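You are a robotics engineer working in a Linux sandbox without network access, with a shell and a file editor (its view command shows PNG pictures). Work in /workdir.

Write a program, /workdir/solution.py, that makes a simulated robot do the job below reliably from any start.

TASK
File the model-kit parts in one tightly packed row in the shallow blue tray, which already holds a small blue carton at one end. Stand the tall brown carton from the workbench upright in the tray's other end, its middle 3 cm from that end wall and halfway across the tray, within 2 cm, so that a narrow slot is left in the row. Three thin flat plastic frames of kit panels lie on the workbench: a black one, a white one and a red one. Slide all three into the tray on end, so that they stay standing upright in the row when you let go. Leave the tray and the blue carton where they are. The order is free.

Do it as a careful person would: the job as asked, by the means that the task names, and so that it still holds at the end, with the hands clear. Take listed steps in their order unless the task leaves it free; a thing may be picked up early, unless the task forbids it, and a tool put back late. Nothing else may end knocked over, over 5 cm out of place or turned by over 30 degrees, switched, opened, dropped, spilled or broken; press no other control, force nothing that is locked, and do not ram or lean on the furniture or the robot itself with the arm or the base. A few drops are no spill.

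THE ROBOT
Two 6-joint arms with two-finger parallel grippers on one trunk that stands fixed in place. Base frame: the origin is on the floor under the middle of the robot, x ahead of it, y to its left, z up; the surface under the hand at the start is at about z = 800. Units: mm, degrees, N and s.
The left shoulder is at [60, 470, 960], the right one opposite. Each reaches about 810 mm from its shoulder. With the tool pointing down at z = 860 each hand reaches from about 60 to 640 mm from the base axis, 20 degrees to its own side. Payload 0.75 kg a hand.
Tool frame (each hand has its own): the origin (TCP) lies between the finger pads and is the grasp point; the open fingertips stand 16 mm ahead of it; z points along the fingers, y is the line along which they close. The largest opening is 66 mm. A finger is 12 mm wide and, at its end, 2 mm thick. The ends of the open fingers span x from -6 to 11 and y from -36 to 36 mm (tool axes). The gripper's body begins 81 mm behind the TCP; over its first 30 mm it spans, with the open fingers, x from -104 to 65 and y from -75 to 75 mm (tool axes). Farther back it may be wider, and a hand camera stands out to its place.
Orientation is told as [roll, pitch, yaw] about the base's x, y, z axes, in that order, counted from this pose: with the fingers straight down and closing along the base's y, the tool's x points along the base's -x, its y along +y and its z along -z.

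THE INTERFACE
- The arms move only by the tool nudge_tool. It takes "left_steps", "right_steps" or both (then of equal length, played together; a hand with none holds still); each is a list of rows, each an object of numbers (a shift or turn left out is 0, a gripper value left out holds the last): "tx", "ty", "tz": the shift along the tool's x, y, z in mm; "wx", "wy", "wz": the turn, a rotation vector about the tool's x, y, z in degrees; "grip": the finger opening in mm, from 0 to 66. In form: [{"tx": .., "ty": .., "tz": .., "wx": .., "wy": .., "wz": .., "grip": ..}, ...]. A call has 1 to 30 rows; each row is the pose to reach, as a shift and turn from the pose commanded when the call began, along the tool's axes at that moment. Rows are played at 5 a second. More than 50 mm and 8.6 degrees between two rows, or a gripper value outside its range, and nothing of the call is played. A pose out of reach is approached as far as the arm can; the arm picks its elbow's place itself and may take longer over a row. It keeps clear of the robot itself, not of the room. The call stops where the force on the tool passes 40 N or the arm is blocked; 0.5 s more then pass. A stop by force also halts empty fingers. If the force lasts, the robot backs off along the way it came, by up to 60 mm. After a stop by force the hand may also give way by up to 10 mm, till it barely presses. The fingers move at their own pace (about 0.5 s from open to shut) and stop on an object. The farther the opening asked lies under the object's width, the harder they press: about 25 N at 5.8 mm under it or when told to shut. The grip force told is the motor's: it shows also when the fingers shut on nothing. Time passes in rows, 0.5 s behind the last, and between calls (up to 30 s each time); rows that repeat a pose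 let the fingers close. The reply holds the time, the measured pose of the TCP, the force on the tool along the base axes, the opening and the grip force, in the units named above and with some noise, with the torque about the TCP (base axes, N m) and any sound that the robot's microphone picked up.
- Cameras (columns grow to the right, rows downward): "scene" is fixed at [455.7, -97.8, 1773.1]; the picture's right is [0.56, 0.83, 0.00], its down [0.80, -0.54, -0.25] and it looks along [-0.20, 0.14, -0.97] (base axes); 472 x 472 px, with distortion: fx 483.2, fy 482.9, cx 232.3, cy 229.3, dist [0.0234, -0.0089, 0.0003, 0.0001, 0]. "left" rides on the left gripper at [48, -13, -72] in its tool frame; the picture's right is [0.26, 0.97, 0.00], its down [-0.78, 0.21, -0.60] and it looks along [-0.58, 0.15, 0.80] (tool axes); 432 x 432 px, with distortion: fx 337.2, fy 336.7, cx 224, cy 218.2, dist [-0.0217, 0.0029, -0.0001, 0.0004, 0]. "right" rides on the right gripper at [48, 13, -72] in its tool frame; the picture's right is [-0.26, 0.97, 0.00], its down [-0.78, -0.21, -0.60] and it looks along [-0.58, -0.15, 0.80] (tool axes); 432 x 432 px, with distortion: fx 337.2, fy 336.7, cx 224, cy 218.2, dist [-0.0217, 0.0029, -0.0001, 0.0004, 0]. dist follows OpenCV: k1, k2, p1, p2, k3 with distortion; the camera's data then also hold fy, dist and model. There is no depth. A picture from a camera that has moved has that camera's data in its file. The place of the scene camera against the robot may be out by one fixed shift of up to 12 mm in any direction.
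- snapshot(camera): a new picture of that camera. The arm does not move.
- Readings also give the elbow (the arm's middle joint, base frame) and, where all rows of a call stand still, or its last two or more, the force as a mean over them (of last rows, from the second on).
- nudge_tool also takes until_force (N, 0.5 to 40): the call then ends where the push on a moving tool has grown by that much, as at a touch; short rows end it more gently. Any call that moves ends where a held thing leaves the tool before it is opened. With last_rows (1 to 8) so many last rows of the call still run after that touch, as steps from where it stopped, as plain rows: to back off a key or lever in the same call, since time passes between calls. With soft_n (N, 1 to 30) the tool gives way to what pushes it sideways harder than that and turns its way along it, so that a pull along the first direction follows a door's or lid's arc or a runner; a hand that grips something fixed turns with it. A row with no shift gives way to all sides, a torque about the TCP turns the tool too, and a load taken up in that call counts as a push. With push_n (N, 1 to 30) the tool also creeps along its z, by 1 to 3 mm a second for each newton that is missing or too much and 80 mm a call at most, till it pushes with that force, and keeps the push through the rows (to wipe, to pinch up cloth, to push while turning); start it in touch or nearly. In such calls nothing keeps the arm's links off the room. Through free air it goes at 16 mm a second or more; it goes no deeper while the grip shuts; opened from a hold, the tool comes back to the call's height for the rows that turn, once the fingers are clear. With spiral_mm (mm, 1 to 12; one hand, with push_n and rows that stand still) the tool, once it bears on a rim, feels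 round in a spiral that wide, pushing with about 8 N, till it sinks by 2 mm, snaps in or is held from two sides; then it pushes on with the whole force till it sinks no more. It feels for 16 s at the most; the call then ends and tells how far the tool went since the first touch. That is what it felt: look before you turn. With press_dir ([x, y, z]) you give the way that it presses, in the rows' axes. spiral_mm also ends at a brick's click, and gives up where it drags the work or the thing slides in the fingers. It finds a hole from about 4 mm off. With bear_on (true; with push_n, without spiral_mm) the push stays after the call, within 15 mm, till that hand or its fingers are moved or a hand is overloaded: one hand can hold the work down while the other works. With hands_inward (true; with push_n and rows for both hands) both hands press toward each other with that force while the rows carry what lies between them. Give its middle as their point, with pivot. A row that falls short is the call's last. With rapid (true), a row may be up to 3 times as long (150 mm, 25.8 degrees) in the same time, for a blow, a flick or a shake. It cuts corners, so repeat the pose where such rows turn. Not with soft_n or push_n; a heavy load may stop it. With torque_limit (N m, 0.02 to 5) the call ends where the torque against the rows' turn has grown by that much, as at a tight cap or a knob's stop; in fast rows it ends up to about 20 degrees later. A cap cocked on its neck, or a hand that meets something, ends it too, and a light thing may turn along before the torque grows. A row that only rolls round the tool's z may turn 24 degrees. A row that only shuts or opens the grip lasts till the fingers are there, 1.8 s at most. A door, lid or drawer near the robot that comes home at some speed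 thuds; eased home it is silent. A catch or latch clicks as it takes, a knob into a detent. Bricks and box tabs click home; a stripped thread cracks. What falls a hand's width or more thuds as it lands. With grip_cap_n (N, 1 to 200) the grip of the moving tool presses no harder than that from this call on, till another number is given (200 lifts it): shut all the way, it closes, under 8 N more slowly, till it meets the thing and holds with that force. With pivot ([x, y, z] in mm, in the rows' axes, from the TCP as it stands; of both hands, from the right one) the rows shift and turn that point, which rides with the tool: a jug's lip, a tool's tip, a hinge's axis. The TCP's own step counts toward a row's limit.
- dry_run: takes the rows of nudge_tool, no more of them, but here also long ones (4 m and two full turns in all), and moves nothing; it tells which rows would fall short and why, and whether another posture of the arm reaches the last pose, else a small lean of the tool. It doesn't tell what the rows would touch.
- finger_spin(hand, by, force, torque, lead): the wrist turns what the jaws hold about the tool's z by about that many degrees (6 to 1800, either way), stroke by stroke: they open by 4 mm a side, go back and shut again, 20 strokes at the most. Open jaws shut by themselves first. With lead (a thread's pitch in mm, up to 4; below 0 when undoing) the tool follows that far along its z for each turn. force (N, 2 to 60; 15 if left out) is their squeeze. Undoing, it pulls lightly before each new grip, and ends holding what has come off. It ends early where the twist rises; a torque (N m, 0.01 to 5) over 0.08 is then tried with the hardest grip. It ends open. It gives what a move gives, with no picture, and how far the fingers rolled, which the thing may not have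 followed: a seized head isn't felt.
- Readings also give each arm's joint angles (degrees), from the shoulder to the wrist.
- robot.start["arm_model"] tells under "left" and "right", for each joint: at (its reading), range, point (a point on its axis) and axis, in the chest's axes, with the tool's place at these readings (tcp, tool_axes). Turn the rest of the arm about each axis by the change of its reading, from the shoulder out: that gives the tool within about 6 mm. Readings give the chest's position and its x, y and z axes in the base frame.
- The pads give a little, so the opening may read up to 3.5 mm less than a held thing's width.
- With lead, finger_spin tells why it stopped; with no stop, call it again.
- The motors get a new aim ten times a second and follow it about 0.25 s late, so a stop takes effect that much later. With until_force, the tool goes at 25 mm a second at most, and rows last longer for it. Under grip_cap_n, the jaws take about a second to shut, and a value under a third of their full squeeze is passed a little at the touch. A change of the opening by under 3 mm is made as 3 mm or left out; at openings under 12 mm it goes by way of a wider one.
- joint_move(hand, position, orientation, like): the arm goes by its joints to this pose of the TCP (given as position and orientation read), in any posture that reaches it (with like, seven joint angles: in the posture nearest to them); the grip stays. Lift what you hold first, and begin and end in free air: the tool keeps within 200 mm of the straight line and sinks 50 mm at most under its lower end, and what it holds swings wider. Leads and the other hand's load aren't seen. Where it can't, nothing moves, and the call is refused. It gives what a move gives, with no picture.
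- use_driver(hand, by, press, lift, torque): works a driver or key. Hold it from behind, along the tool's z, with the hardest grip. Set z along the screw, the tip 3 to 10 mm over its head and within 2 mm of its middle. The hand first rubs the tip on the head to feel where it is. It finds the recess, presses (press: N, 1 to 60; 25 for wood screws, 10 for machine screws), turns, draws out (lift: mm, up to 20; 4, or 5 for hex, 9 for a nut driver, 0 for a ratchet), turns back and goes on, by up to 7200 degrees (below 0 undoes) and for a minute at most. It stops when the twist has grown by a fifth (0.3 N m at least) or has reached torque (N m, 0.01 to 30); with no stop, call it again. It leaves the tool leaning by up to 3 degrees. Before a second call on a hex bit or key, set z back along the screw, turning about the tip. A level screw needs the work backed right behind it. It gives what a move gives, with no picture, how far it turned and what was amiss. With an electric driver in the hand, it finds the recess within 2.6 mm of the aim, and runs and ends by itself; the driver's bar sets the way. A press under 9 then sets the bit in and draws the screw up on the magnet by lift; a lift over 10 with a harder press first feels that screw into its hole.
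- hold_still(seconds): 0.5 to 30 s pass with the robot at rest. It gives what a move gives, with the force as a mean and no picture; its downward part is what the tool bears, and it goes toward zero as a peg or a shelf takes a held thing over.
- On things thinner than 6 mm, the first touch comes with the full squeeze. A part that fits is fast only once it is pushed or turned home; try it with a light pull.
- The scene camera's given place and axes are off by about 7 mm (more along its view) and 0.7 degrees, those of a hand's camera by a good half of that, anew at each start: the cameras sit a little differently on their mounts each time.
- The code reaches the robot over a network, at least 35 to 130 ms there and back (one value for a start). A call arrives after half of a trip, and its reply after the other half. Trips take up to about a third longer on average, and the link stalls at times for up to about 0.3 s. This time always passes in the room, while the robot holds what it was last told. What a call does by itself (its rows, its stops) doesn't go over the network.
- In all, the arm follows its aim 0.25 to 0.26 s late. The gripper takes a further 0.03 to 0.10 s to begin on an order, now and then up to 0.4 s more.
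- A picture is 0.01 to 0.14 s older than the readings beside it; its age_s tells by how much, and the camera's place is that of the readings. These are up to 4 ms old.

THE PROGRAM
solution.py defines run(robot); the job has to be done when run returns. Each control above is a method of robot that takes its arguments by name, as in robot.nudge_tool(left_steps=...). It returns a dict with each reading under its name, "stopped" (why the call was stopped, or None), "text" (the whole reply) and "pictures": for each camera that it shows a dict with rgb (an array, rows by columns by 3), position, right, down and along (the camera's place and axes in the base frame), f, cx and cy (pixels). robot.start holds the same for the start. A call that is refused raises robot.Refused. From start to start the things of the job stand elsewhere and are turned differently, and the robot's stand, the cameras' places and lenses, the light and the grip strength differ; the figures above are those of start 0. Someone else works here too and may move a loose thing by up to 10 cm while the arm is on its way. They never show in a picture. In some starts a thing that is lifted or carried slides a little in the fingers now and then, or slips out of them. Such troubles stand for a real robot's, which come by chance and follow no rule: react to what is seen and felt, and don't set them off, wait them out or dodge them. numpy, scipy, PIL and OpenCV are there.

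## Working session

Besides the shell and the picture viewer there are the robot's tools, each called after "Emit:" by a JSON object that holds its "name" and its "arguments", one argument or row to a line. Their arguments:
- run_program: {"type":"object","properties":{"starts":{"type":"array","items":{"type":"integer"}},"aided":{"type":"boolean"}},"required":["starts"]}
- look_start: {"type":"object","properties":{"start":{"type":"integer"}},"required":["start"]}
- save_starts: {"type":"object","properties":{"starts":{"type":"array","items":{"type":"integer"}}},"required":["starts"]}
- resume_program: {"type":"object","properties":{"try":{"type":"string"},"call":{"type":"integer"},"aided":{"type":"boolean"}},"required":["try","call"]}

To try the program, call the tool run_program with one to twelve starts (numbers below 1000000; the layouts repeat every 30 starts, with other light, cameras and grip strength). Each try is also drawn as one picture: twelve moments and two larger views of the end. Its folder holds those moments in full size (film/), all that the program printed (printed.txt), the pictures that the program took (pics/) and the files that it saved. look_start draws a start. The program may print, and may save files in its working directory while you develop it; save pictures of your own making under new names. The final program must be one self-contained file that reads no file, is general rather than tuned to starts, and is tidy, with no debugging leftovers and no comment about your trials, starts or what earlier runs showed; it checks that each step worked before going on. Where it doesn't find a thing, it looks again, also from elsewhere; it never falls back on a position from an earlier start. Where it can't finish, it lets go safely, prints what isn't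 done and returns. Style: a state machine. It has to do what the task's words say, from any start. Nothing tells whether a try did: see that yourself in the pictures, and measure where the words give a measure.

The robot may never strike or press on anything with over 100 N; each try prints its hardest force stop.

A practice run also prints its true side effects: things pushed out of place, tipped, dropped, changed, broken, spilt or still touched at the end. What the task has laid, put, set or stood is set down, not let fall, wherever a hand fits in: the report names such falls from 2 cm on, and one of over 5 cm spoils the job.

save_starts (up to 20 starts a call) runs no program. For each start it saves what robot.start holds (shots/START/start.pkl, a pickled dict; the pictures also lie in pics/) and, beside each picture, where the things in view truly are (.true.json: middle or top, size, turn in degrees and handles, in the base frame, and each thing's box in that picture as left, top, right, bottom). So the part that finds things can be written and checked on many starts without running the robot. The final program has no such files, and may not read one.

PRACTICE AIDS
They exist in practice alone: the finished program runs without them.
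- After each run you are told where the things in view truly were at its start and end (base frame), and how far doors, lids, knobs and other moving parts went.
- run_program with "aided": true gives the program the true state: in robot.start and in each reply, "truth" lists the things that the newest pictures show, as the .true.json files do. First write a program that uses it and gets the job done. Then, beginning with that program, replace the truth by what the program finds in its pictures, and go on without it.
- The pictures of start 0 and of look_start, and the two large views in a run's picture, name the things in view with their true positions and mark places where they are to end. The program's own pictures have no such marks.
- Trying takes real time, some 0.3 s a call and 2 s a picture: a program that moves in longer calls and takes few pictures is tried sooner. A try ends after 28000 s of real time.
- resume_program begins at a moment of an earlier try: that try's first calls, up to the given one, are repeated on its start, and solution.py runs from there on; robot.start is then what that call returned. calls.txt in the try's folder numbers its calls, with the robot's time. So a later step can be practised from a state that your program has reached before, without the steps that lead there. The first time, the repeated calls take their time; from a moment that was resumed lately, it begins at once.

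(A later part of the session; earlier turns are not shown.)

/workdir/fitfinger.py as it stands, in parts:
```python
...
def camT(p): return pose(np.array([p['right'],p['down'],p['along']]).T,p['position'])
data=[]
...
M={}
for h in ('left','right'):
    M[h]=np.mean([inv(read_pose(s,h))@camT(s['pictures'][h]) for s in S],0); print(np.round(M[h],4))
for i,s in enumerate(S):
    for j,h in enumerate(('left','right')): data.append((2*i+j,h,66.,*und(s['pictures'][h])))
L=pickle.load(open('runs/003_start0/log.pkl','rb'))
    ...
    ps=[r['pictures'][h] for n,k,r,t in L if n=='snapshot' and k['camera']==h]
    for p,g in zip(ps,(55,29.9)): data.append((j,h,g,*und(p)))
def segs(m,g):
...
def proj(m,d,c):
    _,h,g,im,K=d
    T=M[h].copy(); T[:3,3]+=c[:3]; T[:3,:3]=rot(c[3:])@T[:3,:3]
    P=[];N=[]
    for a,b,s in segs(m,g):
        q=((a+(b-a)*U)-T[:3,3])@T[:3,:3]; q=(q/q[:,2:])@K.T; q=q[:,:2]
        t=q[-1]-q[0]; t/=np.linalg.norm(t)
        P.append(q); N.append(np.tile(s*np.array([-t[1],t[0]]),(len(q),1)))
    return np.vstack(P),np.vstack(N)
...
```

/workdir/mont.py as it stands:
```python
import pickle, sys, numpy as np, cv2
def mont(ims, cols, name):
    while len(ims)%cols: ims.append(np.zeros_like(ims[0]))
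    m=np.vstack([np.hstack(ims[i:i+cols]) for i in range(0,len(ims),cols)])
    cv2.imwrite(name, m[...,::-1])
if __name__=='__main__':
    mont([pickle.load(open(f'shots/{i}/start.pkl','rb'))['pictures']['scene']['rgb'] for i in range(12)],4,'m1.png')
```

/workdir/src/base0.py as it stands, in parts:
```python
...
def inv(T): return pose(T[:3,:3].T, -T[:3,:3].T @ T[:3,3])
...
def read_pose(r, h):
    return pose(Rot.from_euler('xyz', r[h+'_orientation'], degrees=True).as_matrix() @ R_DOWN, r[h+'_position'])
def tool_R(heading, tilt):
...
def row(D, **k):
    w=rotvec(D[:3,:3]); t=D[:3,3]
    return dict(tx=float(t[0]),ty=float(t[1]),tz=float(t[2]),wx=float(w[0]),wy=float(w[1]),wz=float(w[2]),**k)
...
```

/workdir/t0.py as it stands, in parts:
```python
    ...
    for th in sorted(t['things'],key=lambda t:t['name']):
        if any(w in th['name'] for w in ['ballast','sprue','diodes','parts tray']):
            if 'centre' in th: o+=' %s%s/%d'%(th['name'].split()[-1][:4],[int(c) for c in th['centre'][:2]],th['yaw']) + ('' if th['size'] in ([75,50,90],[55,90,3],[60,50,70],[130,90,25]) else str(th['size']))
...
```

```bash
cd /workdir && python3 - <<'E'
import re
s=open('fitfinger.py').read()
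s=s.replace("; print(np.round(M[h],4))","; print(np.round(np.std([inv(read_pose(s,h))@camT(s['pictures'][h]) for s in S],0)[:3],3))")
s=s.replace("data.append((2*i+j,h,66.,","data.append((2*i+j,inv(read_pose(s,h))@camT(s['pictures'][h]),66.,")
s=s.replace("data.append((j,h,g,","data.append((j,data[j][1],g,")
s=s.replace("T=M[h].copy()","T=h.copy()")
open('fitfinger.py','w').write(s)
E
python3 fitfinger.py
```

```text
[[0.001 0.001 0.001 0.161]
 [0.    0.001 0.001 0.154]
 [0.001 0.001 0.001 0.144]]
[[0.001 0.001 0.001 0.134]
 [0.    0.001 0.001 0.165]
 [0.001 0.001 0.    0.177]]
30 [ 6.038 -2.369  0.396  0.289  0.129  6.294  0.107] [0.47 1.45 4.27] [2.84 2.77 4.66 1.01 1.04 0.91] [ 0.02  0.64  1.02 -0.03  0.41  0.04] [-0.02 -0.64 -0.32 -0.21 -0.02 -0.05]
12 [ 6.656 -2.694  0.366  0.204  0.435  2.697  0.101] [0.15 0.41 1.28] [3.08 2.5  4.2  0.27 0.17 0.74] [ 0.32  0.41  0.96 -0.1  -0.04 -0.08] [-0.32 -0.57 -0.84 -0.14  0.03  0.01]
5 [ 6.711 -2.983  0.357  0.205  0.423  2.591  0.098] [0.11 0.25 1.09] [3.05 2.3  4.13 0.22 0.12 0.53] [ 0.29  0.47  0.51 -0.04  0.   -0.07] [-0.29 -0.46 -1.06 -0.09 -0.02  0.04]
3 [ 6.69  -2.979  0.357  0.206  0.418  2.725  0.098] [0.07 0.19 1.08] [3.04 2.23 4.1  0.23 0.11 0.43] [ 0.28  0.5   0.49 -0.03  0.02 -0.07] [-0.28 -0.4  -1.02 -0.05 -0.04  0.06]
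3 [ 6.727 -2.966  0.357  0.204  0.423  2.643  0.098] [0.04 0.22 1.23] [3.05 2.23 4.08 0.24 0.11 0.4 ] [ 0.29  0.52  0.49 -0.02  0.02 -0.07] [-0.29 -0.39 -1.01 -0.05 -0.03  0.08]
[[ 5.09  3.9  -5.14 -0.03  0.12  0.03]
 [-1.79 -2.47  1.21 -0.14 -0.12  0.35]
 [ 0.65 -1.16  5.79  0.03  0.15  0.08]
 [-1.23 -3.65 -3.32  0.2   0.06  0.18]
 [-4.74  0.32  1.09 -0.08 -0.06  0.13]
 [ 7.9   0.8  -5.84 -0.2   0.12  0.23]]
```

```bash
cd /workdir
cat > t1.py <<'E'
import sys; sys.path.insert(0,'src')
from base0 import *
from mont import mont
import json
def proj(p,P):
    q=(np.asarray(P,float)-p['position'])@np.array([p['right'],p['down'],p['along']]).T
    K=np.array([[p['f'],0,p['cx']],[0,p['fy'],p['cy']],[0,0,1]])
    return cv2.projectPoints(q.reshape(-1,3),np.zeros(3),np.zeros(3),K,np.array(p['dist']))[0].reshape(q.shape[:-1]+(2,))
st={}; ims=[]
for i in range(40):
    s=pickle.load(open(f'shots/{i}/start.pkl','rb')); p=s['pictures']['scene']
    t=json.load(open(f'shots/{i}/pics/000_scene.true.json'))['things']
    fr=sorted([x for x in t if 'sprue' in x['name']],key=lambda x:x['centre'][1])
    pts={n:x['centre'] for n,x in zip(('black','white','red'),fr)}
    for x in t:
        if 'ballast' in x['name']: pts['brown']=np.add(x['centre'],[0,0,45])
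        if 'diodes' in x['name']: pts['blue']=np.add(x['centre'],[0,0,35]); pts['tray']=np.add(x['centre'],[0,65,-35]); pts['table']=np.add(x['centre'],[65,-100,-39])
    for n,c in pts.items():
        u,v=np.round(proj(p,c)).astype(int)
        st.setdefault(n,[]).append(np.median(p['rgb'][v-2:v+3,u-2:u+3].reshape(-1,3),0))
    X,Y=np.meshgrid(np.arange(620,100,-2.),np.arange(500,-500,-2.),indexing='ij')
    q=proj(p,np.dstack([X,Y,X*0+800])).astype(np.float32)
    if 12<=i<27: ims.append(cv2.remap(p['rgb'],q[...,0],q[...,1],cv2.INTER_LINEAR))
for n,v in st.items():
    v=np.array(v); S=v.sum(1)
    f=lambda x:np.round(np.percentile(x,[3,15,50,85,97]),2)
    print(n,'(R-G)/S',f((v[:,0]-v[:,1])/S),'B/S',f(v[:,2]/S),'lum/table',f(S/np.array(st['table']).sum(1)))
mont(ims,3,'m1.png')
E
python3 t1.py
```

```text
black (R-G)/S [-0.02 -0.01  0.03  0.06  0.09] B/S [0.17 0.22 0.28 0.33 0.34] lum/table [0.41 0.45 0.56 0.86 1.81]
white (R-G)/S [-0.    0.    0.02  0.03  0.04] B/S [0.26 0.27 0.3  0.32 0.33] lum/table [0.98 1.11 1.42 1.79 4.48]
red (R-G)/S [0.02 0.13 0.22 0.27 0.29] B/S [0.12 0.16 0.19 0.21 0.28] lum/table [0.44 0.56 0.68 0.79 1.89]
brown (R-G)/S [0.05 0.06 0.07 0.08 0.09] B/S [0.21 0.22 0.23 0.24 0.25] lum/table [0.95 0.99 1.13 1.29 3.13]
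blue (R-G)/S [-0.11 -0.1  -0.1  -0.03 -0.  ] B/S [0.32 0.36 0.42 0.44 0.44] lum/table [0.44 0.64 0.83 0.98 1.21]
tray (R-G)/S [-0.13 -0.12 -0.1  -0.09 -0.07] B/S [0.41 0.42 0.44 0.45 0.47] lum/table [0.51 0.56 0.69 0.81 1.61]
table (R-G)/S [-0.01  0.05  0.07  0.1   0.1 ] B/S [0.1  0.12 0.18 0.23 0.33] lum/table [1. 1. 1. 1. 1.]
```

View /workdir/m1.png

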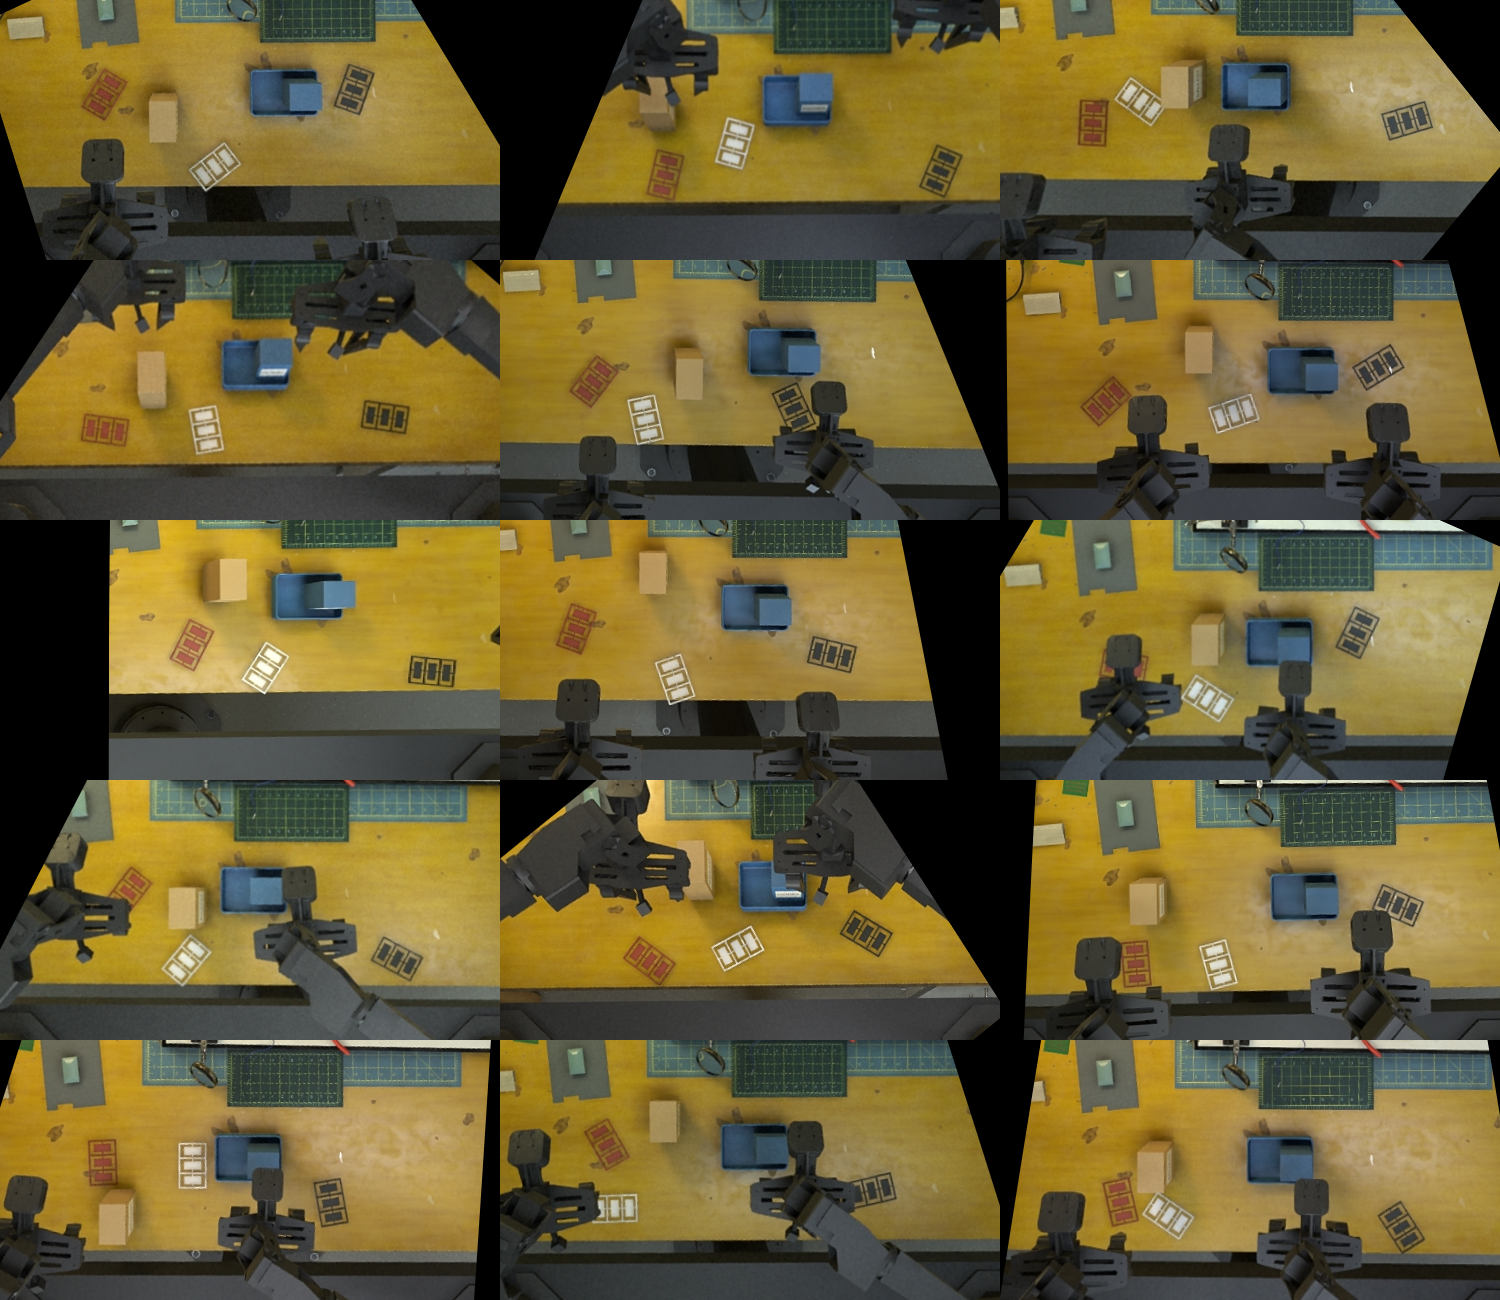

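```bash
cd /workdir && cat > src/a_geom.py <<'E'
import cv2
import numpy as np
from scipy.ndimage import map_coordinates
from scipy.spatial.transform import Rotation

# ---------------------------------------------------------------- geometry (mm, degrees)

HANDS = ("left", "right")
FINGERS_DOWN = np.diag([-1.0, 1.0, -1.0])


def rot(vector):
    return Rotation.from_rotvec(np.asarray(vector, float), degrees=True).as_matrix()


def rotvec(matrix):
    return Rotation.from_matrix(matrix[:3, :3]).as_rotvec(degrees=True)


def pose(rotation, position=(0, 0, 0)):
    out = np.eye(4)
    out[:3, :3] = rotation[:3, :3]
    out[:3, 3] = position
    return out


def shift(x=0.0, y=0.0, z=0.0):
    return pose(np.eye(3), (x, y, z))


def turn(x=0.0, y=0.0, z=0.0):
    return pose(rot((x, y, z)))


def inv(T):
    return pose(T[:3, :3].T, -T[:3, :3].T @ T[:3, 3])


def apply(T, points):
    return np.asarray(points, float) @ T[:3, :3].T + T[:3, 3]


def norm(vector):
    return np.linalg.norm(vector, axis=-1)


def yaw_of(T):
    return np.degrees(np.arctan2(T[1, 0], T[0, 0]))


def wrap(angle, period=360.0):
    return (angle + period / 2) % period - period / 2


def apart(A, B):
    """Distance and angle between two poses."""
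    return norm(A[:3, 3] - B[:3, 3]), norm(rotvec(inv(A) @ B))


def blend(A, B, share):
    return pose(A[:3, :3] @ rot(rotvec(inv(A) @ B) * share), A[:3, 3] + (B[:3, 3] - A[:3, 3]) * share)


E
cat > src/b_vision.py <<'E'
# ---------------------------------------------------------------- models of the things

class Shape:
    """A union of boxes (middle, size), with sample points on its edges and faces."""

    def __init__(self, boxes, spacing, keep=None):
        self.middle = np.array([box[0] for box in boxes], float)
        self.half = np.array([box[1] for box in boxes], float) / 2
        axes = np.eye(3)
        edges, faces = [], []
        for middle, half in zip(self.middle, self.half):
            ticks = [((np.arange(n) + 0.5) / n * 2 - 1) * h
                     for h, n in zip(half, np.maximum(np.round(2 * half / spacing), 1))]
            for i, j, k in ((0, 1, 2), (1, 2, 0), (2, 0, 1)):
                for a in (axes[j], -axes[j]):
                    faces += [(middle + a * half + axes[i] * s + axes[k] * t, a)
                              for s in ticks[i][::2] for t in ticks[k][::2]]
                    for b in (axes[k], -axes[k]):
                        edges += [(middle + (a + b) * half + axes[i] * t, axes[i], a, b, 2 * half[[i, j, k]])
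                                  for t in ticks[i] if half[i] > 5]
        edges, faces = np.array(edges), np.array(faces)
        across = 0.2 * (edges[:, 2] - edges[:, 3])
        real = np.ones(len(edges), bool) if keep is None else keep(edges)
        for along in (-1.2, 0, 1.2):
            spot = edges[:, 0] + along * edges[:, 1]
            real &= (self.distance(spot + across) > 0) & (self.distance(spot - across) > 0)
        self.edges = edges[real]
        self.faces = faces[self.distance(faces[:, 0] + 0.2 * faces[:, 1]) > 0]

    def distance(self, points):
        out = np.abs(points[:, None] - self.middle) - self.half
        return (norm(np.maximum(out, 0)) + np.minimum(out.max(2), 0)).min(1)

    def hides(self, eye, points):
        ray = (points - eye)[:, None] + 1e-9
        one, two = (self.middle - self.half - eye) / ray, (self.middle + self.half - eye) / ray
        enter, leave = np.minimum(one, two).max(2), np.maximum(one, two).min(2)
        return ((enter < leave) & (enter < 1) & (leave > 0)).any(1)


def clear_of_round_corners(edges):
    return (np.abs(edges[:, 0, 0]) < 35) | (np.abs(edges[:, 0, 1]) < 55)


# A frame's x runs along its length. A carton's and the tray's y runs along the row.
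FRAME = Shape([((0, y, 0), (90, 3, 3)) for y in (-26, 26)]
              + [((x, 0, 0), (3, 49, 3)) for x in (-43.5, -15, 15, 43.5)]
              + [((x, 0, 0), (16, 34, 1.5)) for x in (-29, 0, 29)], 4)
FRAME_SLAB = Shape([((0, 0, 0), (92, 57, 4))], 20)
BROWN = Shape([((0, 0, 45), (75, 50, 90))], 4)
BLUE = Shape([((0, 0, 35), (50, 60, 70))], 4)
TRAY = Shape([((0, 0, 2), (84, 124, 4))]
             + [((x, 0, 12.5), (3, 130, 25)) for x in (-43.5, 43.5)]
             + [((0, y, 12.5), (84, 3, 25)) for y in (-63.5, 63.5)], 5, clear_of_round_corners)


def finger_outline(gap, side, length=30.0):
    """Outer edge, tip and inner edge of one finger as the hand camera sees them (tool frame)."""
    outer, front, back = (6.72, gap / 2 + 2.65, 16), (6.72, gap / 2, 16), (-2.97, gap / 2, 16)
    points = [np.add(outer, np.multiply((0.204, 0.422, -1), 0.6 * length)), outer, front, back,
              np.add(back, np.multiply((-0.357, 0.098, -1), length))]
    return np.array(points) * (1, side, 1)


# ---------------------------------------------------------------- vision

def ramp(values, zero, one):
    return np.clip((values - zero) / (one - zero), 0, 1)


def blur(image, sigma):
    return cv2.GaussianBlur(image, (0, 0), sigma)


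class Fit:
    """A fitted pose with the share of its edges and of its colour that the picture bears out."""

    def __init__(self, T, edges, colour, spread):
        self.T, self.edges, self.colour, self.spread = T, edges, colour, spread
        self.score = edges + 0.5 * colour
        self.good = edges > 0.55 and colour > 0.4


class View:
    """An undistorted picture with its camera's pose; fits shapes to the edges in it."""

    def __init__(self, picture, camera=None):
        self.K = np.array([[picture["f"], 0, picture["cx"]],
                           [0, picture.get("fy", picture["f"]), picture["cy"]], [0, 0, 1.0]])
        axes = np.array([picture["right"], picture["down"], picture["along"]]).T
        self.T = pose(axes, picture["position"]) if camera is None else camera
        self.size = picture["rgb"].shape[1::-1]
        grid = cv2.initUndistortRectifyMap(self.K, np.array(picture.get("dist", np.zeros(5)), float),
                                           None, self.K, self.size, cv2.CV_32FC1)
        self.rgb = cv2.remap(np.float32(picture["rgb"]), *grid, cv2.INTER_LINEAR, borderMode=cv2.BORDER_REPLICATE)
        red, green, blue = cv2.split(blur(self.rgb, 0.7))
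        total = red + green + blue + 20
        self.light = total / np.percentile(total, 70)
        self.redness, self.blueness = (red - green) / total, (blue + 6) / total
        self.channels = np.float32(np.dstack([self.light, 2.5 * self.redness * self.light,
                                              2.5 * (self.blueness - 1 / 3) * self.light]))
        self.valid = np.zeros(total.shape, np.uint8)
        self.valid[4:-4, 4:-4] = 1
        self.random = np.random.default_rng(0)

    def mask_fingers(self, tool, gap):
        for side in (-1, 1):
            points = np.vstack([finger_outline(gap, side, 90), [(-20, side * (gap / 2 + 60), -50)]])
            hull = cv2.convexHull(np.int32(self.project(apply(tool, points))))
            cv2.fillConvexPoly(self.valid, hull, 0)
            cv2.polylines(self.valid, [hull], True, 0, 7)

    def project(self, points):
        local = (points - self.T[:3, 3]) @ self.T[:3, :3]
        return local[..., :2] / np.maximum(local[..., 2:], 5) * self.K.diagonal()[:2] + self.K[:2, 2]

    def at(self, image, pixels):
        index = np.clip(pixels + 0.5, 0, np.subtract(self.size, 1)).astype(int)
        return image[index[..., 1], index[..., 0]]

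    def colour(self, name):
        """How much each pixel looks like that colour, from 0 to 1."""
        red, blue, light = self.redness, self.blueness, self.light
        neutral = ramp(blue, 0.41, 0.37) * ramp(red, 0.10, 0.06) * ramp(red, -0.07, -0.04)
        return np.float32({
            "blue": ramp(blue, 0.33, 0.37) * ramp(red, -0.03, -0.06),
            "red": ramp(red, 0.13, 0.19),
            "brown": ramp(blue, 0.14, 0.19) * ramp(blue, 0.32, 0.28) * ramp(red, 0.01, 0.035) * ramp(red, 0.19, 0.15),
            "white": ramp(blue, 0.23, 0.28) * neutral * ramp(light, 0.5, 0.8),
            "black": ramp(blue, 0.18, 0.25) * neutral * ramp(light, 0.85, 0.65),
        }[name])

    def edge_directions(self):
        """For each pixel the doubled angle of its edge as a vector, of length near 1 on a clear edge."""
        gx, gy = (cv2.Sobel(self.channels, cv2.CV_32F, *order, scale=1 / 8) for order in ((1, 0), (0, 1)))
        xx, xy, yy = (gx * gx).sum(2), (gx * gy).sum(2), (gy * gy).sum(2)
        scale = cv2.dilate(xx + yy, np.ones((3, 3))) + 4 * np.median(xx + yy)
        return np.float32(np.dstack([xx - yy, 2 * xy]) * (self.valid / scale)[..., None])

    def unhidden(self, points, bodies):
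        seen = self.at(self.valid, self.project(points)) > 0
        for shape, T in bodies:
            seen &= ~shape.hides(apply(inv(T), self.T[:3, 3]), apply(inv(T), points))
        return seen

    def visible_edges(self, shape, T, others):
        """Edge points in view, their normals in the picture, and how sharply each can be located."""
        point, along, one, two, size = shape.edges.transpose(1, 0, 2)
        pixel = self.project(apply(T, point))
        tangent = self.project(apply(T, point + along)) - pixel
        normal = tangent[:, ::-1] * (1, -1) / (norm(tangent)[:, None] + 1e-9)
        sight = apply(inv(T), self.T[:3, 3]) - point
        sharp = np.minimum(1.0, 1.5 * norm(np.cross(along, sight)) / norm(sight))
        for face, other, width in ((one, two, size[:, 2:]), (two, one, size[:, 1:2])):
            strip = np.abs(((self.project(apply(T, point - other * width)) - pixel) * normal).sum(1))
            sharp /= 1 + ((face * sight).sum(1) > 0) * np.minimum(strip, 2.5) ** 2 * ramp(strip, 7, 3)
        seen = self.unhidden(apply(T, point + 0.05 * (one + two)), [(shape, T), *others])
        return point[seen], normal[seen], sharp[seen]

    def visible_faces(self, shape, T, others):
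        point, normal = shape.faces.transpose(1, 0, 2)
        sight = apply(inv(T), self.T[:3, 3]) - point
        facing = (normal * sight).sum(1) > 0.2 * norm(sight)
        return point[facing & self.unhidden(apply(T, point + 0.05 * normal), [(shape, T), *others])]

    def nearest_edges(self, pixel, normal, reach):
        """Offset along each normal to the best edge within reach, and whether there is one."""
        step = 0.5
        offsets = np.arange(-reach - 1, reach + 1.01, step)
        tangent = normal[:, ::-1] * (1, -1)
        spots = (pixel[:, None, None] + normal[:, None, None] * offsets[:, None, None]
                 + tangent[:, None, None] * np.arange(-2.0, 3)[:, None])
        profile = np.stack([map_coordinates(channel, [spots[..., 1], spots[..., 0]], order=1, mode="nearest").mean(2)
                            for channel in cv2.split(self.channels)], -1)
        slope = norm(profile[:, 2:] - profile[:, :-2])
        before, here, after = slope[:, :-2], slope[:, 1:-1], slope[:, 2:]
        merit = np.sqrt(here) * (here > before) * (here >= after) * np.exp(-0.5 * (offsets[2:-2] / reach) ** 2)
        best = np.arange(len(pixel)), merit.argmax(1)
        fine = 0.5 * (after[best] - before[best]) / (2 * here[best] - before[best] - after[best] + 1e-9)
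        found = ramp(here[best], 0.006, 0.016) * (merit[best] > 0)
        return offsets[2:-2][best[1]] + step * np.clip(fine, -1, 1), found

    def refine(self, shape, colour, start, prior, sigma, others=()):
        """Robust least squares on the edges; sigma is the prior's spread (3 shifts, 3 turns, base axes)."""
        T, centre = start, shape.middle.mean(0)
        for reach in (3, 2.5, 2, 1.5, 1.5):
            point, normal, sharp = self.visible_edges(shape, T, others)
            if len(point) < 12:
                return Fit(T, 0.0, 0.0, sigma)
            pixel = self.project(apply(T, point))
            offset, found = self.nearest_edges(pixel, normal, reach)
            slopes = np.stack([((self.project(apply(nudged(T, 0.01 * unit, centre), point)) - pixel) * normal).sum(1)
                               for unit in np.eye(6)], 1) / 0.01
            pull = np.r_[apply(prior, centre) - apply(T, centre), rotvec(prior @ inv(T))]
            change = np.zeros(6)
            for _ in range(4):
                miss = offset - slopes @ change
                weight = 2 * sharp * found / (1 + (miss / (0.25 * reach ** 2)) ** 2) ** 2
                cover = np.linalg.inv(slopes.T @ (slopes * weight[:, None]) + np.diag(sigma ** -2.0))
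                change = cover @ (slopes.T @ (weight * offset) + pull / sigma ** 2)
            T = nudged(T, change, centre)
        inside = self.at(self.colour(colour), self.project(apply(T, self.visible_faces(shape, T, others))))
        borne_out = np.average(found * ramp(np.abs(miss), 1.0, 0.4), weights=sharp)
        return Fit(T, borne_out, inside.sum() / max(len(inside), 1), np.sqrt(cover.diagonal()))

    def locate(self, shape, colour, guess, mm, degrees, others=()):
        """The pose near the guess that fits the picture best; mm and degrees tell how far off it may be."""
        sigma = np.r_[np.broadcast_to(mm, 3), np.broadcast_to(degrees, 3)].astype(float)
        best = self.refine(shape, colour, guess, guess, sigma, others)
        if best.edges > 0.88 and best.good:
            return best
        layers = np.dstack([self.edge_directions(), np.where(self.valid, self.colour(colour), np.float32(0.4))])
        levels = [blur(layers, width) * np.float32([gain, gain, 0.6]) for width, gain in ((4, 3), (2, 2), (1, 1.3))]
        for start in self.likely_shifts(shape, guess, sigma, levels[0], others):
            start = self.anneal(shape, start, guess, sigma, levels, others)
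            fit = self.refine(shape, colour, start, guess, sigma, others)
            best = max(best, fit, key=lambda each: each.score)
            if best.edges > 0.88 and best.good:
                break
        return best

    def scorer(self, shape, T, others):
        """A function that rates many small changes of the pose at once against a blurred picture."""
        point, normal, sharp = self.visible_edges(shape, T, others)
        face = self.visible_faces(shape, T, others)
        every = 1 + len(point) // 130
        point, normal, sharp, face = point[::every], normal[::every], sharp[::every] ** 0.5, face[::1 + len(face) // 50]
        doubled = np.c_[normal[:, 0] ** 2 - normal[:, 1] ** 2, 2 * normal.prod(1), 0 * sharp]
        weights = np.vstack([doubled * sharp[:, None] / (sharp.sum() + 1),
                             np.tile((0, 0, 1 / (len(face) + 1)), (len(face), 1))])
        centre = apply(T, shape.middle.mean(0))
        arms = apply(T, np.vstack([point, face])) - centre

        def score(changes, level):
            moved = arms @ rot(changes[:, 3:]).transpose(0, 2, 1) + (centre + changes[:, :3])[:, None]
            return np.einsum("npc,pc->n", self.at(level, self.project(moved)), weights)
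        return score

    def likely_shifts(self, shape, guess, sigma, level, others, count=4):
        sight = apply(guess, shape.middle.mean(0)) - self.T[:3, 3]
        per_pixel = norm(sight) / self.K[0, 0]
        across = np.linalg.svd(sight[None])[2][1:]
        ticks = np.arange(-3 * sigma[0], 3 * sigma[0], 3 * per_pixel)
        shifts = np.stack(np.meshgrid(ticks, ticks), -1).reshape(-1, 2) @ across
        scores = self.scorer(shape, guess, others)(np.c_[shifts, 0 * shifts], level)
        scores -= 0.005 * (norm(shifts) / sigma[0]) ** 2
        for _ in range(count):
            if np.isfinite(scores.max()):
                best = shifts[scores.argmax()]
                scores[norm(shifts - best) < 9 * per_pixel] = -np.inf
                yield shift(*best) @ guess

    def anneal(self, shape, start, prior, sigma, levels, others):
        centre = shape.middle.mean(0)
        sight = apply(start, centre) - self.T[:3, 3]
        axes = np.linalg.svd(sight[None])[2]
        sideways = min(sigma[0], 4 * norm(sight) / self.K[0, 0])
        score = self.scorer(shape, start, others)
        changes = self.random.normal(size=(600, 6)) * np.r_[sigma[2], sideways, sideways, sigma[3:]]
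        changes[:, :3] = changes[:, :3] @ axes
        begun = np.r_[start[:3, 3] - prior[:3, 3], 0, 0, 0]
        for level in (0, 0, 1, 1, 1, 2, 2, 2, 2):
            scores = score(changes, levels[level]) - 0.004 * (((changes + begun) / sigma) ** 2).sum(1)
            elite = changes[np.argsort(-scores)[:30]]
            scatter = self.random.normal(size=(300, 30)) @ (elite - elite.mean(0)) * 0.14
            changes = np.vstack([elite[:5], np.repeat(elite[:20], 15, 0) + scatter])
        return nudged(start, elite[0], centre)


def nudged(T, change, centre):
    """The pose shifted, and turned about its own point `centre`, along the base axes."""
    pivot = apply(T, centre)
    return pose(rot(change[3:]), pivot + change[:3]) @ shift(*-pivot) @ T


def fit_camera_mount(picture, tool, gap):
    """The hand camera's true pose in the tool frame, from the outlines of the two fingers."""
    view = View(picture)
    given = inv(tool) @ view.T
    share = np.linspace(0.12, 0.88, 12)[:, None]
    lines = [(outline[i], outline[i + 1], side) for side in (-1, 1)
             for outline in [finger_outline(gap, side)] for i in (0, 2, 3)]
    points = np.vstack([a + (b - a) * share for a, b, _ in lines])
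    view.T = given
    tangent = np.repeat([side * (view.project(b) - view.project(a)) for a, b, side in lines], len(share), 0)
    normal = tangent[:, ::-1] * (1, -1) / -norm(tangent)[:, None]
    dark = view.colour("black")
    moves = view.random.normal(size=(8000, 3)) * 5
    for width in (4, 2, 1):
        level, pixels = blur(dark, width), view.project(points - moves[:, None])
        contrast = view.at(level, pixels - 2 * width * normal) - view.at(level, pixels + 2 * width * normal)
        best = moves[contrast.mean(1).argmax()]
        moves = best + view.random.normal(size=(2000, 3)) * 0.3 * width
    change, sigma = np.r_[best, 0, 0, 0], np.array([4, 4, 5, 0.25, 0.25, 0.25])

    def outline_at(values):
        view.T = nudged(given, values, np.zeros(3))
        return view.project(points)
    for reach in (3, 2, 2, 1.5):
        slopes = np.stack([((outline_at(change + 0.01 * unit) - outline_at(change)) * normal).sum(1)
                           for unit in np.eye(6)], 1) / 0.01
        offset, found = view.nearest_edges(outline_at(change), normal, reach)
        weight = 3 * found / (1 + (offset / (0.3 * reach)) ** 2)
        change = change + np.linalg.solve(slopes.T @ (slopes * weight[:, None]) + np.diag(sigma ** -2.0),
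                                          slopes.T @ (weight * offset) - change / sigma ** 2)
    return nudged(given, change, np.zeros(3)), np.mean(found * (np.abs(offset) < 0.6))


E
cat > dev.py <<'E'
import pickle, json, glob, time, sys
for f in sorted(glob.glob('/workdir/src/[a-z]_*.py')):
    if not f.split('/')[-1].startswith(('x_','z_')): exec(compile(open(f).read(),f,'exec'))
from mont import mont
np.set_printoptions(precision=1,suppress=True,linewidth=200)
def rpose(r,h): return pose(Rotation.from_euler('xyz', r[h+'_orientation'], degrees=True).as_matrix() @ FINGERS_DOWN, r[h+'_position'])
def draw(v,bodies,sc=1.5,label=''):
    im=cv2.resize(np.uint8(np.clip(v.rgb,0,255)),None,fx=sc,fy=sc,interpolation=cv2.INTER_CUBIC)
    for i,(sh,T) in enumerate(bodies):
        p,n,s=v.visible_edges(sh,T,[b for j,b in enumerate(bodies) if j!=i])
        for q,w in zip(v.project(apply(T,p)),s):
            cv2.circle(im,tuple(np.int32(((q+.5)*sc-.5)*16)),12,(0,255,0) if w>.5 else (255,0,255),-1,cv2.LINE_AA,4)
    cv2.putText(im,label,(4,16),0,.5,(0,0,0),3); cv2.putText(im,label,(4,16),0,.5,(255,255,255),1)
    return im
def true_poses(things):
    out={}
    things=[t for t in things if 'centre' in t]
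    for t in things:
        c=t['centre']
        if 'ballast' in t['name']: out['brown']=shift(c[0],c[1],c[2]-45)@turn(z=t['yaw'])
        if 'diodes' in t['name']: out['blue']=shift(c[0],c[1],804)@turn(z=t['yaw']+90)
        if 'parts tray' in t['name']: out['tray']=shift(c[0],c[1],800)@turn(z=t['yaw']+90)
    fr=sorted([t for t in things if 'sprue' in t['name']],key=lambda t:t['centre'][1])
    for n,t in zip(('black','white','red'),fr): out[n]=shift(*t['centre'][:2],801.5)@turn(z=t['yaw']+90)
    return out
def truth(i): return true_poses(json.load(open(f'/workdir/shots/{i%30}/pics/000_scene.true.json'))['things'])
def shot(i): return pickle.load(open(f'/workdir/shots/{i}/start.pkl','rb'))
def six(T): return np.r_[T[:3,3],rotvec(T)]
E
cat > t1.py <<'E'
from dev import *
q=[]
for i in range(40):
    s=shot(i)
    for h in HANDS: q.append(fit_camera_mount(s['pictures'][h],rpose(s,h),66)[1])
print(np.sort(np.round(np.array(q)*100))[:15])
L=pickle.load(open('runs/003_start0/log.pkl','rb'))
s=L[0][2]; M,q=fit_camera_mount(s['pictures']['left'],rpose(s,'left'),66); print(M[:3,3],q)
W=truth(0)['white']; ims=[]; k0=0
for n,k,r,tag in L:
    if 'left_position' in r: last=r
    if n=='snapshot' and k['camera']=='left' and tag:
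        t=time.time(); tool=rpose(last,'left'); v=View(r['pictures']['left'],tool@M); v.mask_fingers(tool,66)
        f=v.locate(FRAME,'white',W,12,4)
        true=W@inv(f.T)@tool
        k0+=1
        if k0<8 or k0%3==0: print(tag,'%.2f %.2f %.1fs'%(f.edges,f.colour,time.time()-t),true[:3,3]-tool[:3,3],rotvec(true@inv(tool)),f.spread)
        if 'view' in tag: ims.append(draw(v,[(FRAME,f.T)],1.4))
mont(ims,3,'m1.png')
E
python3 t1.py
```

```text
[46. 50. 67. 67. 69. 89. 92. 93. 93. 96. 96. 97. 97. 97. 97.]
[ 52.1  -9.4 -78.2] 1.0
view 0 120 0.90 0.99 0.1s [-4.1 -2.   1.5] [-1.7  1.8  0.5] [0.1 0.1 0.4 1.  0.6 0.1]
view -30 70 0.92 0.96 0.1s [ 1.1 -4.6  5.2] [-2.   1.3  1.3] [0.  0.1 0.2 0.9 0.6 0.1]
view 0 60 0.81 0.96 0.4s [-4.  -1.3  1. ] [-1.6  1.4  0.9] [0.1 0.1 0.2 0.6 0.3 0.1]
view 20 50 0.76 0.95 0.3s [-5.6  1.9 -2. ] [-0.7  1.8  1. ] [0.2 0.1 0.2 0.4 0.2 0.1]
view 35 50 0.70 0.94 0.3s [-5.8  4.8 -3.9] [-0.2  2.2  1.1] [0.3 0.1 0.2 0.3 0.2 0.2]
view 35 25 0.72 0.93 0.3s [-5.4  4.8 -3.9] [0.1 2.1 1.3] [0.3 0.2 0.1 0.2 0.2 0.2]
step tx -1 0.72 0.92 0.3s [-5.3  4.8 -3.9] [-0.   2.   1.3] [0.3 0.2 0.1 0.2 0.2 0.2]
step tx -1 0.72 0.93 0.3s [-5.4  4.6 -4. ] [-0.   2.   1.3] [0.3 0.2 0.1 0.3 0.2 0.2]
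step tx -1 0.72 0.92 0.3s [-5.5  4.4 -3.8] [0.3 2.1 1.5] [0.3 0.2 0.1 0.2 0.2 0.2]
step tx 1 0.73 0.92 0.3s [-5.5  4.5 -3.9] [0.2 2.1 1.5] [0.3 0.2 0.1 0.2 0.2 0.2]
step tx 1 0.74 0.92 0.3s [-5.5  4.6 -4. ] [0.2 2.1 1.4] [0.3 0.2 0.1 0.2 0.2 0.2]
step ty -1 0.73 0.92 0.3s [-5.3  4.8 -4. ] [0.1 2.  1.3] [0.3 0.2 0.1 0.2 0.2 0.2]
step ty -1 0.74 0.91 0.3s [-5.5  4.7 -4. ] [-0.   2.1  1.3] [0.3 0.1 0.1 0.3 0.1 0.2]
step ty 1 0.74 0.91 0.3s [-5.5  4.7 -4. ] [0.1 2.1 1.4] [0.3 0.1 0.1 0.2 0.1 0.2]
step ty 1 0.70 0.91 0.3s [-5.4  4.9 -3.9] [0.1 2.1 1.3] [0.3 0.2 0.1 0.2 0.2 0.2]
step tz -1 0.73 0.92 0.3s [-5.5  4.6 -4.2] [-0.1  2.   1.3] [0.4 0.2 0.1 0.2 0.2 0.2]
step tz -1 0.72 0.92 0.3s [-5.5  4.7 -3.8] [0.  2.1 1.4] [0.4 0.2 0.2 0.3 0.2 0.2]
step tz 1 0.73 0.93 0.3s [-5.5  4.7 -3.8] [0.  2.1 1.5] [0.4 0.2 0.2 0.3 0.2 0.2]
step tz 1 0.73 0.92 0.3s [-5.3  5.  -4.1] [0.  2.  1.3] [0.4 0.2 0.1 0.2 0.2 0.2]
```

View /workdir/m1.png

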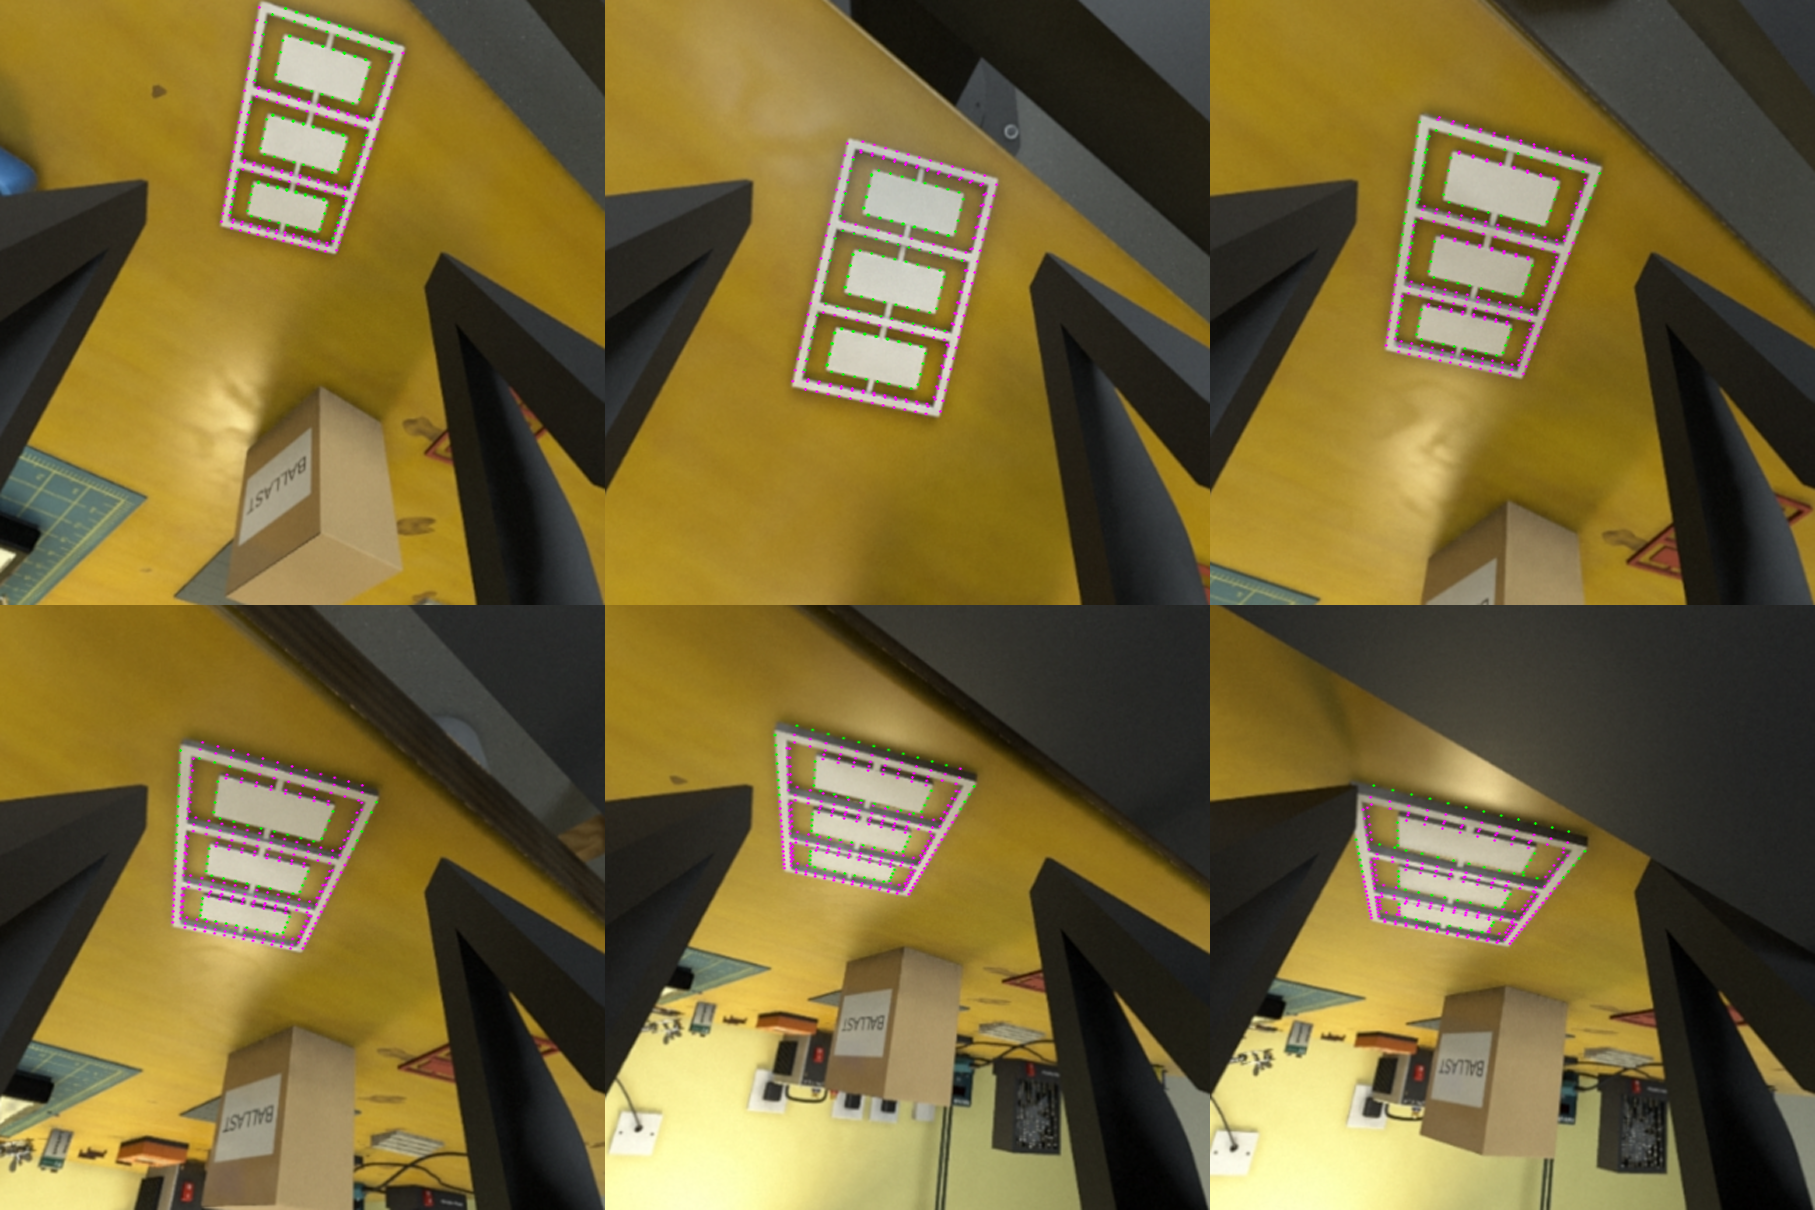

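```bash
cd /workdir && cat > t1.py <<'E'
from dev import *
L=pickle.load(open('runs/003_start0/log.pkl','rb'))
s=L[0][2]; M,q=fit_camera_mount(s['pictures']['left'],rpose(s,'left'),66)
W=truth(0)['white']; V=[]
for n,k,r,tag in L:
    if 'left_position' in r: last=r
    if n=='snapshot' and k['camera']=='left' and 'view' in tag:
        tool=rpose(last,'left'); v=View(r['pictures']['left'],tool@M); v.mask_fingers(tool,66)
        V.append((v,v.locate(FRAME,'white',W,12,4).T))
def mk(p):
    t,w,cb,cw,pc,pl,pw,pt,pz=p
    return Shape([((0, y, 0), (90, w, t)) for y in (-27.5+w/2, 27.5-w/2)]
              + [((x, 0, 0), (w, 55-2*w, t)) for x in (-45+w/2, 45-w/2)]+ [((x, 0, 0), (cw, 55-2*w, t)) for x in (-cb,cb)]
              + [((x, 0, pz), (pl, pw, pt)) for x in (-pc, 0, pc)], 4)
def sc(p):
    sh=mk(p); return [v.refine(sh,'white',T,T,np.ones(6)*5).edges for v,T in V]
p=np.array([2.5,3,15,3,29,16,34,1.2,0]); b=np.mean(sc(p)); print(b)
for st in (.5,.25,.25,.1):
    for i in range(9):
        for d in (-st,st):
            q=p.copy(); q[i]+=d; c=np.mean(sc(q))
            if c>b+.001: p,b=q,c
    print(list(np.round(p,2)),b)
print(sc(p))
ims=[]
for i in (0,2,4,5,11,20):
    s=shot(i); W=truth(i); h='right'; tool=rpose(s,h); M,q=fit_camera_mount(s['pictures'][h],tool,66)
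    v=View(s['pictures'][h],tool@M); v.mask_fingers(tool,66)
    B=[(m,2*hh) for m,hh in zip(TRAY.middle,TRAY.half)]+[((0,-30,39),(50,60,70))]
    both=Shape(B,4,clear_of_round_corners)
    f=v.locate(both,'blue',W['tray'],20,4); true=W['tray']@inv(f.T)@tool
    print(i,'%.2f %.2f %.2f'%(q,f.edges,f.colour),true[:3,3]-tool[:3,3],rotvec(true@inv(tool)),f.spread)
    c=np.int32(v.project(apply(f.T,(0,0,30)))*2.5)
    ims.append(cv2.getRectSubPix(draw(v,[(both,f.T)],2.5),(600,500),tuple(map(float,c))))
mont(ims,3,'m1.png')
E
python3 t1.py
```

```text
0.8118793230586169
[np.float64(3.0), np.float64(3.0), np.float64(15.0), np.float64(3.0), np.float64(29.0), np.float64(16.0), np.float64(33.5), np.float64(0.7), np.float64(0.0)] 0.8618413273646169
[np.float64(2.75), np.float64(3.0), np.float64(15.0), np.float64(3.0), np.float64(29.0), np.float64(16.0), np.float64(33.75), np.float64(0.45), np.float64(0.0)] 0.8945251123698154
[np.float64(2.75), np.float64(3.0), np.float64(15.0), np.float64(3.0), np.float64(29.0), np.float64(16.0), np.float64(33.75), np.float64(0.2), np.float64(0.0)] 0.9167046506702549
[np.float64(2.75), np.float64(2.9), np.float64(15.0), np.float64(3.0), np.float64(29.0), np.float64(16.0), np.float64(33.75), np.float64(0.1), np.float64(0.0)] 0.9290673727250174
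[np.float64(0.9677307620107284), np.float64(0.955470434386935), np.float64(0.935879805532917), np.float64(0.9356855929376632), np.float64(0.9284440752520959), np.float64(0.8511935662297646)]
0 0.97 0.82 0.79 [-6.5  0.9  2.9] [-1.5 -0.  -4.6] [0.4 0.3 0.8 0.4 0.3 0.3]
2 1.00 0.81 0.84 [-2.5  3.8  3.5] [ 1.6  1.3 -0.4] [0.2 0.2 0.5 0.2 0.2 0.2]
4 1.00 0.81 0.91 [-9.3  4.8  3. ] [ 1.6 -0.1 -3.9] [0.2 0.3 0.4 0.3 0.2 0.2]
5 0.93 0.72 0.84 [12.8  0.2 -3. ] [-3.9 -2.   4.1] [0.1 0.2 0.4 0.3 0.2 0.1]
11 1.00 0.84 0.83 [-0.8 -1.7  3.4] [ 0.1  2.2 -3.2] [0.2 0.3 0.6 0.3 0.2 0.2]
20 0.97 0.76 0.89 [-2.3 -4.2  1. ] [-0.2  2.  -1.2] [0.2 0.2 0.6 0.2 0.2 0.2]
```

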